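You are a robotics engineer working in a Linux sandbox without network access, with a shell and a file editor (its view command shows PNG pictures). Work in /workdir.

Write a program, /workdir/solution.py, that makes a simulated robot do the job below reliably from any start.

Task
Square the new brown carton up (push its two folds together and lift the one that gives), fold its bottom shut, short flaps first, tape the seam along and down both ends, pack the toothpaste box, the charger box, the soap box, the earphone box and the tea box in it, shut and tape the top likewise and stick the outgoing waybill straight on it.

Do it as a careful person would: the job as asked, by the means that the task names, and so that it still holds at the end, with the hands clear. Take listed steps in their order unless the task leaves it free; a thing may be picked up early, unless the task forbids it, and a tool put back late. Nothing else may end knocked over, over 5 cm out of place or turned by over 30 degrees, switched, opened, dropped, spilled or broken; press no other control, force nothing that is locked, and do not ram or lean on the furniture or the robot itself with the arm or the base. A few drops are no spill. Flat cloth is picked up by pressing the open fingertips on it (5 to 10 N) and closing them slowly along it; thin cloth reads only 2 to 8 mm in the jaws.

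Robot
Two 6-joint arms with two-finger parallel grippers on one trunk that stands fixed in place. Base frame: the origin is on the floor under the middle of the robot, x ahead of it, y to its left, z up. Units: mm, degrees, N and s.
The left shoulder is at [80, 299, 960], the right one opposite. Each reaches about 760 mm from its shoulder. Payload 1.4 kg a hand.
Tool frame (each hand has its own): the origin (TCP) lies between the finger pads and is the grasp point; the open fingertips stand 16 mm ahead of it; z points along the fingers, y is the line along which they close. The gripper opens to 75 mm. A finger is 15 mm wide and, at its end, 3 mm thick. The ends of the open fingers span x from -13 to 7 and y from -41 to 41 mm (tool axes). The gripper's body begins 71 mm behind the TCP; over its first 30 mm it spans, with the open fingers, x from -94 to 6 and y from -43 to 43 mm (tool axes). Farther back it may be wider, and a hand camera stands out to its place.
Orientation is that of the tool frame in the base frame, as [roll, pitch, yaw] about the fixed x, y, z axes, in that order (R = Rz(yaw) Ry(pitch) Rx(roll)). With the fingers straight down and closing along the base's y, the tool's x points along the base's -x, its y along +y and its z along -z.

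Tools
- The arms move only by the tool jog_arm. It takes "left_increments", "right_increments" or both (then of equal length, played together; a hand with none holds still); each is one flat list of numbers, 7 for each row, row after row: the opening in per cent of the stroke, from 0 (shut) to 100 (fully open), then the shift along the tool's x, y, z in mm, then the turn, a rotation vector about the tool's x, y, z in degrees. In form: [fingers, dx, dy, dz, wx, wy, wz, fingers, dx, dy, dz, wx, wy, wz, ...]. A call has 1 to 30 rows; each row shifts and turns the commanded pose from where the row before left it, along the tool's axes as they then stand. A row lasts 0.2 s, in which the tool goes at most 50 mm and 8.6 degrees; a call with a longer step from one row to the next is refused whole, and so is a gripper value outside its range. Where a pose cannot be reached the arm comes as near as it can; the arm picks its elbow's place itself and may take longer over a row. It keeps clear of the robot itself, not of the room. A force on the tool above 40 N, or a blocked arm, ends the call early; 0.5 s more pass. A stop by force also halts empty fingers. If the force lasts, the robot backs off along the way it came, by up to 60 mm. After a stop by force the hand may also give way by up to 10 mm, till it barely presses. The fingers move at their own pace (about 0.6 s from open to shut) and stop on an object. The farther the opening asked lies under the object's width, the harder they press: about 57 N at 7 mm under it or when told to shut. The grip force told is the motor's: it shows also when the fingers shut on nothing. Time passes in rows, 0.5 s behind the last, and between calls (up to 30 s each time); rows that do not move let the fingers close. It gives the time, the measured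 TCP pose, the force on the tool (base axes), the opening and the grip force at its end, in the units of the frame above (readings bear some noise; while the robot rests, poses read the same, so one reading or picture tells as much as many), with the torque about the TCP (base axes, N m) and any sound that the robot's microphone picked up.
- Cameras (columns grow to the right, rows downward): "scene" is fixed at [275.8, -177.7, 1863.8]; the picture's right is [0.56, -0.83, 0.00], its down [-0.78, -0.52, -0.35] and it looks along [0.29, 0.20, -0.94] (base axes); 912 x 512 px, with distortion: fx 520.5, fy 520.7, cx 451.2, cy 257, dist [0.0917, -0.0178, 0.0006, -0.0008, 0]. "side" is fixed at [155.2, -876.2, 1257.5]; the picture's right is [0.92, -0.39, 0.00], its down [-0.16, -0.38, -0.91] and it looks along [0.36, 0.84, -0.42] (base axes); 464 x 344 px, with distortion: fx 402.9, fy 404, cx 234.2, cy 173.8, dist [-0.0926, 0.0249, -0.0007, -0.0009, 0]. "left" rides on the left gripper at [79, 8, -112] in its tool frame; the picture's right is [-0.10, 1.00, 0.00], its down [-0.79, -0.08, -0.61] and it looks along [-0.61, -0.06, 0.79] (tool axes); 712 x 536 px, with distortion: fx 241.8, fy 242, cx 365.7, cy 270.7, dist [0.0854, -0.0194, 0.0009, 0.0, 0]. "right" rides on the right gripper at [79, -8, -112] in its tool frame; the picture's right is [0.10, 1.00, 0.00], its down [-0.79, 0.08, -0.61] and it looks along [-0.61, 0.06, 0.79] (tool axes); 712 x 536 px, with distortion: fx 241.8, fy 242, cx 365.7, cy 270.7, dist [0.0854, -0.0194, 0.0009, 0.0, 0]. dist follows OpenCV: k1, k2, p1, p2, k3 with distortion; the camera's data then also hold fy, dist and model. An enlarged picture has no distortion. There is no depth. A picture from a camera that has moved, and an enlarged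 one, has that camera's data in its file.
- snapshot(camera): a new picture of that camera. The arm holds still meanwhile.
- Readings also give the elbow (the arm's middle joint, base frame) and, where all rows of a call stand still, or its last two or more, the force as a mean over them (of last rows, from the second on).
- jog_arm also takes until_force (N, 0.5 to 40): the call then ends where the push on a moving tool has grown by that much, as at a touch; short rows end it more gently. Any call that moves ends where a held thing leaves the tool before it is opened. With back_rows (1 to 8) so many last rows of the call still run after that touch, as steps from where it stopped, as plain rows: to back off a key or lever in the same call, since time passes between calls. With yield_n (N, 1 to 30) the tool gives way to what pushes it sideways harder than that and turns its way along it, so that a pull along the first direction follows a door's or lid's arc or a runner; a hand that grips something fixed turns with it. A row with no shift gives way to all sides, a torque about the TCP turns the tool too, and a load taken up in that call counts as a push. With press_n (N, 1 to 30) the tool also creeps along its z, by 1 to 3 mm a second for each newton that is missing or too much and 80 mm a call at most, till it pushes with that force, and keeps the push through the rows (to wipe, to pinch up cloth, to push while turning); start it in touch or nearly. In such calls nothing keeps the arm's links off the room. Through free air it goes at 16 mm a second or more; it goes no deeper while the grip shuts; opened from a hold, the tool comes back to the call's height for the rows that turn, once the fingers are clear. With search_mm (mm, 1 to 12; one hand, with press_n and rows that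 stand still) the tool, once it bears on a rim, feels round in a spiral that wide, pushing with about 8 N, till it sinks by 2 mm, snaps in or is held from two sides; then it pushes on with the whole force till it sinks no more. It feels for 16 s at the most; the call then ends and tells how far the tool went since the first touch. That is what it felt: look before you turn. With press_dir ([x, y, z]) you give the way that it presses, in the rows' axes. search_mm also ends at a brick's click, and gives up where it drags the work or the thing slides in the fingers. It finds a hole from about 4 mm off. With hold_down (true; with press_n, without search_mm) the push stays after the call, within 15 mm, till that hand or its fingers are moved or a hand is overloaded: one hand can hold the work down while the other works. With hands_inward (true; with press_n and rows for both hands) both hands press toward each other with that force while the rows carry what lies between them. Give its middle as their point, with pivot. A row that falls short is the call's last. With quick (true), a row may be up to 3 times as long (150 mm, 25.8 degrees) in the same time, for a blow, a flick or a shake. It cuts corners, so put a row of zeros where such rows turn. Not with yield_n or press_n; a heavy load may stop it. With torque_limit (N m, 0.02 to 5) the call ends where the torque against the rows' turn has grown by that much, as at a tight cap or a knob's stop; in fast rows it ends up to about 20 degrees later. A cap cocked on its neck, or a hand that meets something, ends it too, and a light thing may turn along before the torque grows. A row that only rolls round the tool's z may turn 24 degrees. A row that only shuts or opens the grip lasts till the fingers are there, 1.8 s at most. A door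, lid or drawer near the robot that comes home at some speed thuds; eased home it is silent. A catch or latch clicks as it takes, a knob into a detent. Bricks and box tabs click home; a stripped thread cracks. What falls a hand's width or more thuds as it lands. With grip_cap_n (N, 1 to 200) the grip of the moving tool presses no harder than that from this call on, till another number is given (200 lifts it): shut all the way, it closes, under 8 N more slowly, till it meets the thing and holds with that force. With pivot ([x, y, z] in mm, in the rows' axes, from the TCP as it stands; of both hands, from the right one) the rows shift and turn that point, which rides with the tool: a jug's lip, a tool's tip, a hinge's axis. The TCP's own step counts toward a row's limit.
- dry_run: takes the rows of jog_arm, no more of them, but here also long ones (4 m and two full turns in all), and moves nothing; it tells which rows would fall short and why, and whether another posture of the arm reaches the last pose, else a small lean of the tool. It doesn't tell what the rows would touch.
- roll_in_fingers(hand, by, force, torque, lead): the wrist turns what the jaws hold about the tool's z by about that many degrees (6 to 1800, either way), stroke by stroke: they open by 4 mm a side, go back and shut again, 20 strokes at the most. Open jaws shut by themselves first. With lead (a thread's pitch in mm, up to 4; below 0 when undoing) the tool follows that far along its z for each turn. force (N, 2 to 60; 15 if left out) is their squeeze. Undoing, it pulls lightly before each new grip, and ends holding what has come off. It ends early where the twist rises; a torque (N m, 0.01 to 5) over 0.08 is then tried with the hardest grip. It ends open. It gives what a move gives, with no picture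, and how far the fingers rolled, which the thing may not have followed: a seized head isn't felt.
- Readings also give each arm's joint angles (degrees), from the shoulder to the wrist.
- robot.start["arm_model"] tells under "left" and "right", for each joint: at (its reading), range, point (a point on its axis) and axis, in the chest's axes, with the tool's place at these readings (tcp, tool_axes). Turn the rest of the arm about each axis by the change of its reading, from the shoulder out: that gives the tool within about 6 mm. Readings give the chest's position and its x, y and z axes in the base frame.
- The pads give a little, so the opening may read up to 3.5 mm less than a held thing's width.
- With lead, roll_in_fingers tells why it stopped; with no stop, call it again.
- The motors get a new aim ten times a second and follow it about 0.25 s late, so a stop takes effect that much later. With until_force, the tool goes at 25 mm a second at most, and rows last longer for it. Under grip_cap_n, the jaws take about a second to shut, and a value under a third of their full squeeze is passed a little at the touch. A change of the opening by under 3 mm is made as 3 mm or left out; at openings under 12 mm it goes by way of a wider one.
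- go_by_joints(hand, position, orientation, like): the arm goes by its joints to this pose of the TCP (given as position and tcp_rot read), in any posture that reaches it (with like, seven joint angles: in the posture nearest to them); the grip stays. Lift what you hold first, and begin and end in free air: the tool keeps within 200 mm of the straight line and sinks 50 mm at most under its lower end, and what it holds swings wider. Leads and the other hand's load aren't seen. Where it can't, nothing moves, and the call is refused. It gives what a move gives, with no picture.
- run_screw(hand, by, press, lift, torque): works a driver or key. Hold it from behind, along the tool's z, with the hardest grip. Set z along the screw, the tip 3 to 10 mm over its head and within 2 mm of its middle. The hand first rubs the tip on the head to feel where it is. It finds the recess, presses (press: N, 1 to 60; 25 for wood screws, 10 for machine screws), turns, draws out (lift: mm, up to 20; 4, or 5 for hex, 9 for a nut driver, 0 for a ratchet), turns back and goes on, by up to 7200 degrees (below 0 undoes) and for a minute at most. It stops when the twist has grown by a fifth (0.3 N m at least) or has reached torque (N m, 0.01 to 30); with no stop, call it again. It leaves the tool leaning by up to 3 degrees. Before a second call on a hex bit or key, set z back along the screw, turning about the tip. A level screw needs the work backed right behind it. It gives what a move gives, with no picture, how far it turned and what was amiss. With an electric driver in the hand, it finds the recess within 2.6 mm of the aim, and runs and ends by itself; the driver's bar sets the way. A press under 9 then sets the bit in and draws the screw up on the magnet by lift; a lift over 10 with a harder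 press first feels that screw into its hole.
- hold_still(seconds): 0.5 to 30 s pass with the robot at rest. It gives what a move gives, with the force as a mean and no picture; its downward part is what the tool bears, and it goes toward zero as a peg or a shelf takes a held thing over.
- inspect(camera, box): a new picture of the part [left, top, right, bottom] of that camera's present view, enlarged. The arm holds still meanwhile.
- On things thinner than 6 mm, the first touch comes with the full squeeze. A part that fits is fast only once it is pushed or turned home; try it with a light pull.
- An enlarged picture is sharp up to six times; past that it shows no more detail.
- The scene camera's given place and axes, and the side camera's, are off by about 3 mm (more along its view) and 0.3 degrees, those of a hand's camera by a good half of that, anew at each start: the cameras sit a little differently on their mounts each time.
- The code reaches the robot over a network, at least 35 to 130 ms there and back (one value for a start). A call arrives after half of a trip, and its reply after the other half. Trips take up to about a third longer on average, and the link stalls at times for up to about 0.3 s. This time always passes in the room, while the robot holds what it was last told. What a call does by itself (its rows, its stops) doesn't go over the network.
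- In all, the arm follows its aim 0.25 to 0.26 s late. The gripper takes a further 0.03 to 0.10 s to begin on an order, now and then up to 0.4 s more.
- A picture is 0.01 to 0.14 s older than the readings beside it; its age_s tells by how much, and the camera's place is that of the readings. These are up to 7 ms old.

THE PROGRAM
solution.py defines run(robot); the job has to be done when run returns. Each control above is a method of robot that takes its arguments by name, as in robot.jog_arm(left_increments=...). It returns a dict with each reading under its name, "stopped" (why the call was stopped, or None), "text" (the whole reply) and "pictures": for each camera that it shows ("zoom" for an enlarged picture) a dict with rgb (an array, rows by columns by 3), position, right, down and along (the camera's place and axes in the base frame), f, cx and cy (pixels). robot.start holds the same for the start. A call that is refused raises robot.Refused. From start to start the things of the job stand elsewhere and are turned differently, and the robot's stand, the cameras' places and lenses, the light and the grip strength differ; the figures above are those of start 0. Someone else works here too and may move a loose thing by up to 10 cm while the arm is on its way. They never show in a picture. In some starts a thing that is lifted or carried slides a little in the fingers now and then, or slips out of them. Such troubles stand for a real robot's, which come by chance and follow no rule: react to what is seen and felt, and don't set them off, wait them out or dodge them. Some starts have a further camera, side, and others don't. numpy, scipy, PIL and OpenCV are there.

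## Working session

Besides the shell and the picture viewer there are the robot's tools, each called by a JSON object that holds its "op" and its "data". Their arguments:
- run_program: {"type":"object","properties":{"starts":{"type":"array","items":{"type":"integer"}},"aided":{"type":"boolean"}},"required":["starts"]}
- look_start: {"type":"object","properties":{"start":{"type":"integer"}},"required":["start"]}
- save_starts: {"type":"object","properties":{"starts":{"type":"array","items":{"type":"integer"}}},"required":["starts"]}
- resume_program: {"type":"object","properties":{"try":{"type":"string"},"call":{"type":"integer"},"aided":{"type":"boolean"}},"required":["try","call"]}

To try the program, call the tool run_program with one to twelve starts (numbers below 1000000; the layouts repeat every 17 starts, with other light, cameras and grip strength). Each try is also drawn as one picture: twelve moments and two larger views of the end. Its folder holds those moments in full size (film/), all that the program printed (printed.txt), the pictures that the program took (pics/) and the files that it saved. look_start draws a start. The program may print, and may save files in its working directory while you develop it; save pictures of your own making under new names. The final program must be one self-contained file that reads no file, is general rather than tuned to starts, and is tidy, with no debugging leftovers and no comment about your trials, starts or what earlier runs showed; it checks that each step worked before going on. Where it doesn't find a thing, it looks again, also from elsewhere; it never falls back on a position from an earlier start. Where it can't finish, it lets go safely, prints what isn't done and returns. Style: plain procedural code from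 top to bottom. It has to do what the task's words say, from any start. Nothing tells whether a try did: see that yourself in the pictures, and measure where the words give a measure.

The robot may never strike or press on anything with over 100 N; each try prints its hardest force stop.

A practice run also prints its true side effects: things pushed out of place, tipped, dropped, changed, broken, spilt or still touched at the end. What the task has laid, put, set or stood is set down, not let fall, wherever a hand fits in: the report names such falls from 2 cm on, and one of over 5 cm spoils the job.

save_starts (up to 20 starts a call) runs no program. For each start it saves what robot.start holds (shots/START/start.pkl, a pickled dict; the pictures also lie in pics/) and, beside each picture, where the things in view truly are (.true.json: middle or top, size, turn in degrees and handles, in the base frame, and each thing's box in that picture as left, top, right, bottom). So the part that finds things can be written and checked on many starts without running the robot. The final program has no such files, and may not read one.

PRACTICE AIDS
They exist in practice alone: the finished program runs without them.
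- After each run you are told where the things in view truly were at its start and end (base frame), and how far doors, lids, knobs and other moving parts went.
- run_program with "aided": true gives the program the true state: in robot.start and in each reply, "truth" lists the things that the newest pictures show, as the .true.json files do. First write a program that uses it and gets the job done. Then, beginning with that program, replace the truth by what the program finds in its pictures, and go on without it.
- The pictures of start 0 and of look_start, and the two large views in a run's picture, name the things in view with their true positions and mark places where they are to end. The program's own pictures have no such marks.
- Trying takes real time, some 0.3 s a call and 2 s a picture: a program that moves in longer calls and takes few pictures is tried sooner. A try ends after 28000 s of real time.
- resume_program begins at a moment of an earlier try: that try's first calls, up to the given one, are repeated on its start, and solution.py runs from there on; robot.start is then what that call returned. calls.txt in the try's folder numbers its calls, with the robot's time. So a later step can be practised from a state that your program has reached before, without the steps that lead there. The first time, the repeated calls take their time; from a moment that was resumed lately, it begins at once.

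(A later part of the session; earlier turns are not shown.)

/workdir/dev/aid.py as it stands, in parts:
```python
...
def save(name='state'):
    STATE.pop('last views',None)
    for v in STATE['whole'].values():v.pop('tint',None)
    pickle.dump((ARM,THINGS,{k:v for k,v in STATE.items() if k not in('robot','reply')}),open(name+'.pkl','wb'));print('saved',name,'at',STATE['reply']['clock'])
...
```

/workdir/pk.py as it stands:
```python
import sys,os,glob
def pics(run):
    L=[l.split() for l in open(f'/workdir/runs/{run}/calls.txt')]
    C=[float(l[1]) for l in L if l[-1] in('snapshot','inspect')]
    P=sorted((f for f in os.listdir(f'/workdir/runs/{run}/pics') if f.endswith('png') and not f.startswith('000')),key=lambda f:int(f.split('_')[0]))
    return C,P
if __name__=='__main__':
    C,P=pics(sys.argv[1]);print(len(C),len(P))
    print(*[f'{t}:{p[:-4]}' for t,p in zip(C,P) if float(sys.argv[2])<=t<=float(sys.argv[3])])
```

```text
truly, at the end (base frame, mm): new brown carton middle [483.0, -10.0, 802.0], turned -129.0 degrees; toothpaste box middle [436.0, -2.0, 774.0], turned 51.0 degrees; new brown carton inside top [424.0, 38.0, 758.0], turned -129.0 degrees; charger box middle [408.0, 67.0, 773.0], turned 54.0 degrees; soap box middle [354.0, 0.0, 772.0], turned 51.0 degrees; earphone box middle [363.0, 21.0, 802.0], turned 51.0 degrees; tea box middle [431.0, 4.0, 811.0], turned 51.0 degrees; outgoing waybill middle [450.0, 10.0, 855.0], turned -38.0 degrees; door lever middle [139.0, 572.0, 1021.0], turned to -0.0 degrees (shut 0.0, open 40.0); new brown carton back wall middle [360.0, 81.0, 802.0], turned to 92.4 degrees (shut 90.0, open 0.0); new brown carton back top flap middle [390.0, 57.0, 853.0], turned to 89.6 degrees (shut 90.0, open 0.0); new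 brown carton right wall middle [351.0, -52.0, 802.0], turned to 87.6 degrees (shut 90.0, open 0.0); new brown carton right top flap middle [374.0, -21.0, 849.0], turned to 90.0 degrees (shut 90.0, open 0.0); blue tape gun middle [472.0, -273.0, 779.0], turned 8.0 degrees; new brown carton left top flap middle [469.0, 92.0, 848.0], turned to 91.0 degrees (shut 90.0, open 0.0); label feeder middle [494.0, -441.0, 787.0], turned -91.0 degrees
truly, parts that move: new brown carton back bottom flap turns from 90 (shut) to 0 (open) degrees: 0 at the start, -10.5 to 90.4 on the way, 90 at the end; new brown carton right bottom flap turns from 90 (shut) to 0 (open) degrees: -0 at the start, -0.1 to 151 on the way, 89.7 at the end; new brown carton front bottom flap turns from 90 (shut) to 0 (open) degrees: 0 at the start, -0.3 to 90.4 on the way, 90 at the end; new brown carton left bottom flap turns from 90 (shut) to 0 (open) degrees: 0 at the start, 0 to 149.9 on the way, 89.7 at the end; new brown carton back wall turns from 90 (shut) to 0 (open) degrees: 178 at the start, 45 to 178 on the way, 92.4 at the end; new brown carton right wall turns from 90 (shut) to 0 (open) degrees: 2 at the start, 2 to 135 on the way, 87.6 at the end; door lever turns from 0 (shut) to 40 (open) degrees: -0 at the start, -0 to -0 on the way, -0 at the end; new brown carton left wall turns from 90 (shut) to 0 (open) degrees: 2 at the start, 2 to 107.3 on the way, 87.6 at the end
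Done.
```

```bash
cd /workdir; python vf.py 178; cmp solution.py cand_178.py && echo same; cmp solution.py runs/178_start282/solution.py && echo ran; grep -n "debug\|report(\|open(\|pickle\|truth\|save(" solution.py | head; grep -n "^import\|^from" solution.py
```

```text
same
ran
5:from contextlib import suppress
7:import cv2
8:import numpy as np
9:from scipy.optimize import least_squares
10:from scipy.spatial.transform import Rotation
```

View /workdir/view/m.png

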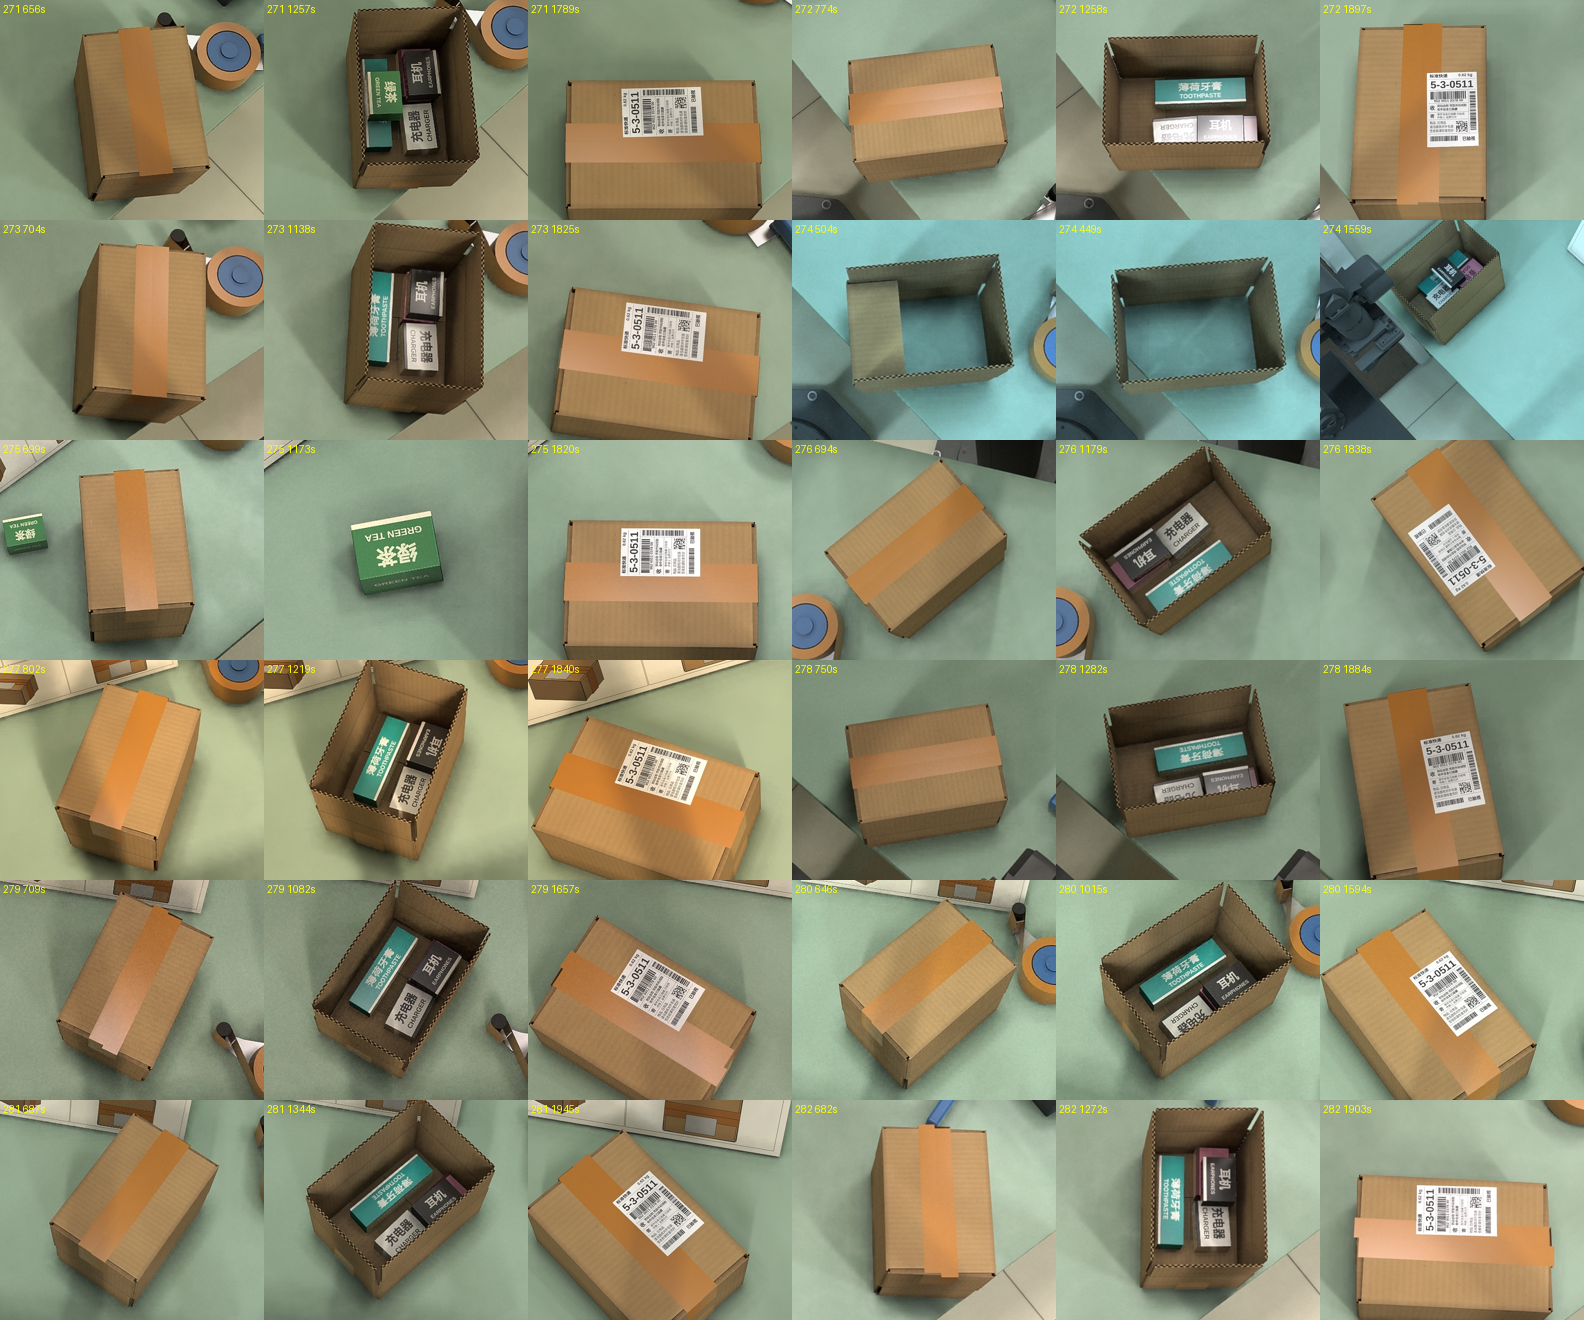

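View /workdir/runs/178_start274/film.png

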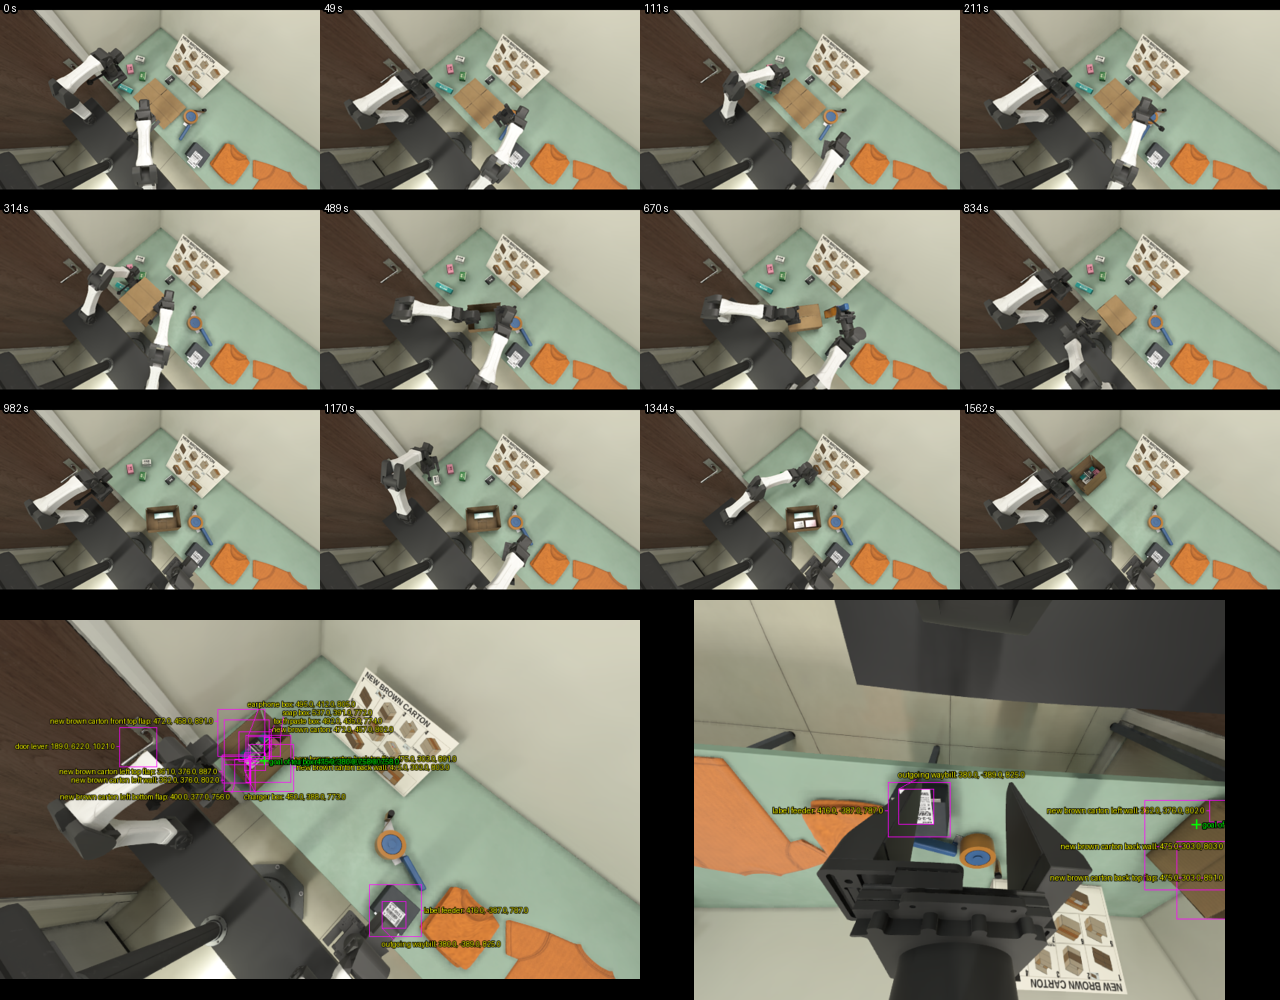

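```bash
cd /workdir && python - <<'E'
import glob,os
from PIL import Image,ImageDraw
D='runs/178_start274/pics/'
fs=sorted(glob.glob(D+'*.png'),key=lambda f:int(os.path.basename(f).split('_')[0]))
fs=[f for f in fs if 'zoom' in f or 'scene' in f][-20:]
M=Image.new('RGB',(5*360,4*204))
for i,f in enumerate(fs):
    im=Image.open(f);im.thumbnail((360,204));ImageDraw.Draw(im).text((3,3),os.path.basename(f),fill='red');M.paste(im,(i%5*360,i//5*204))
M.save('view/l274.png')
E
```

```text
(no output)
```

View /workdir/view/l274.png

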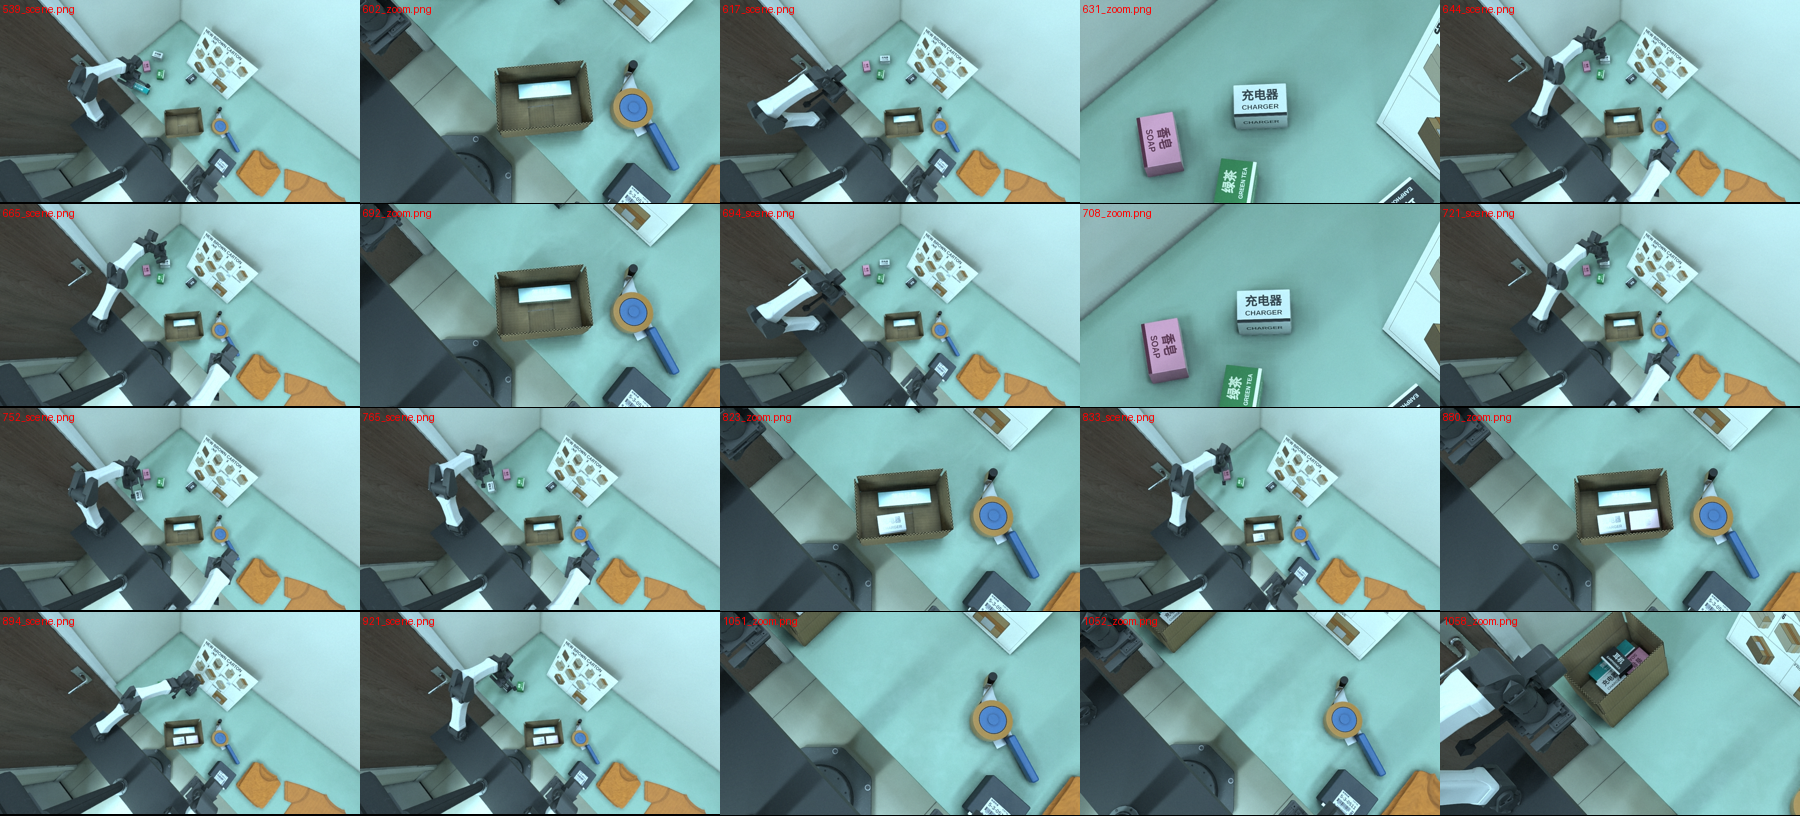

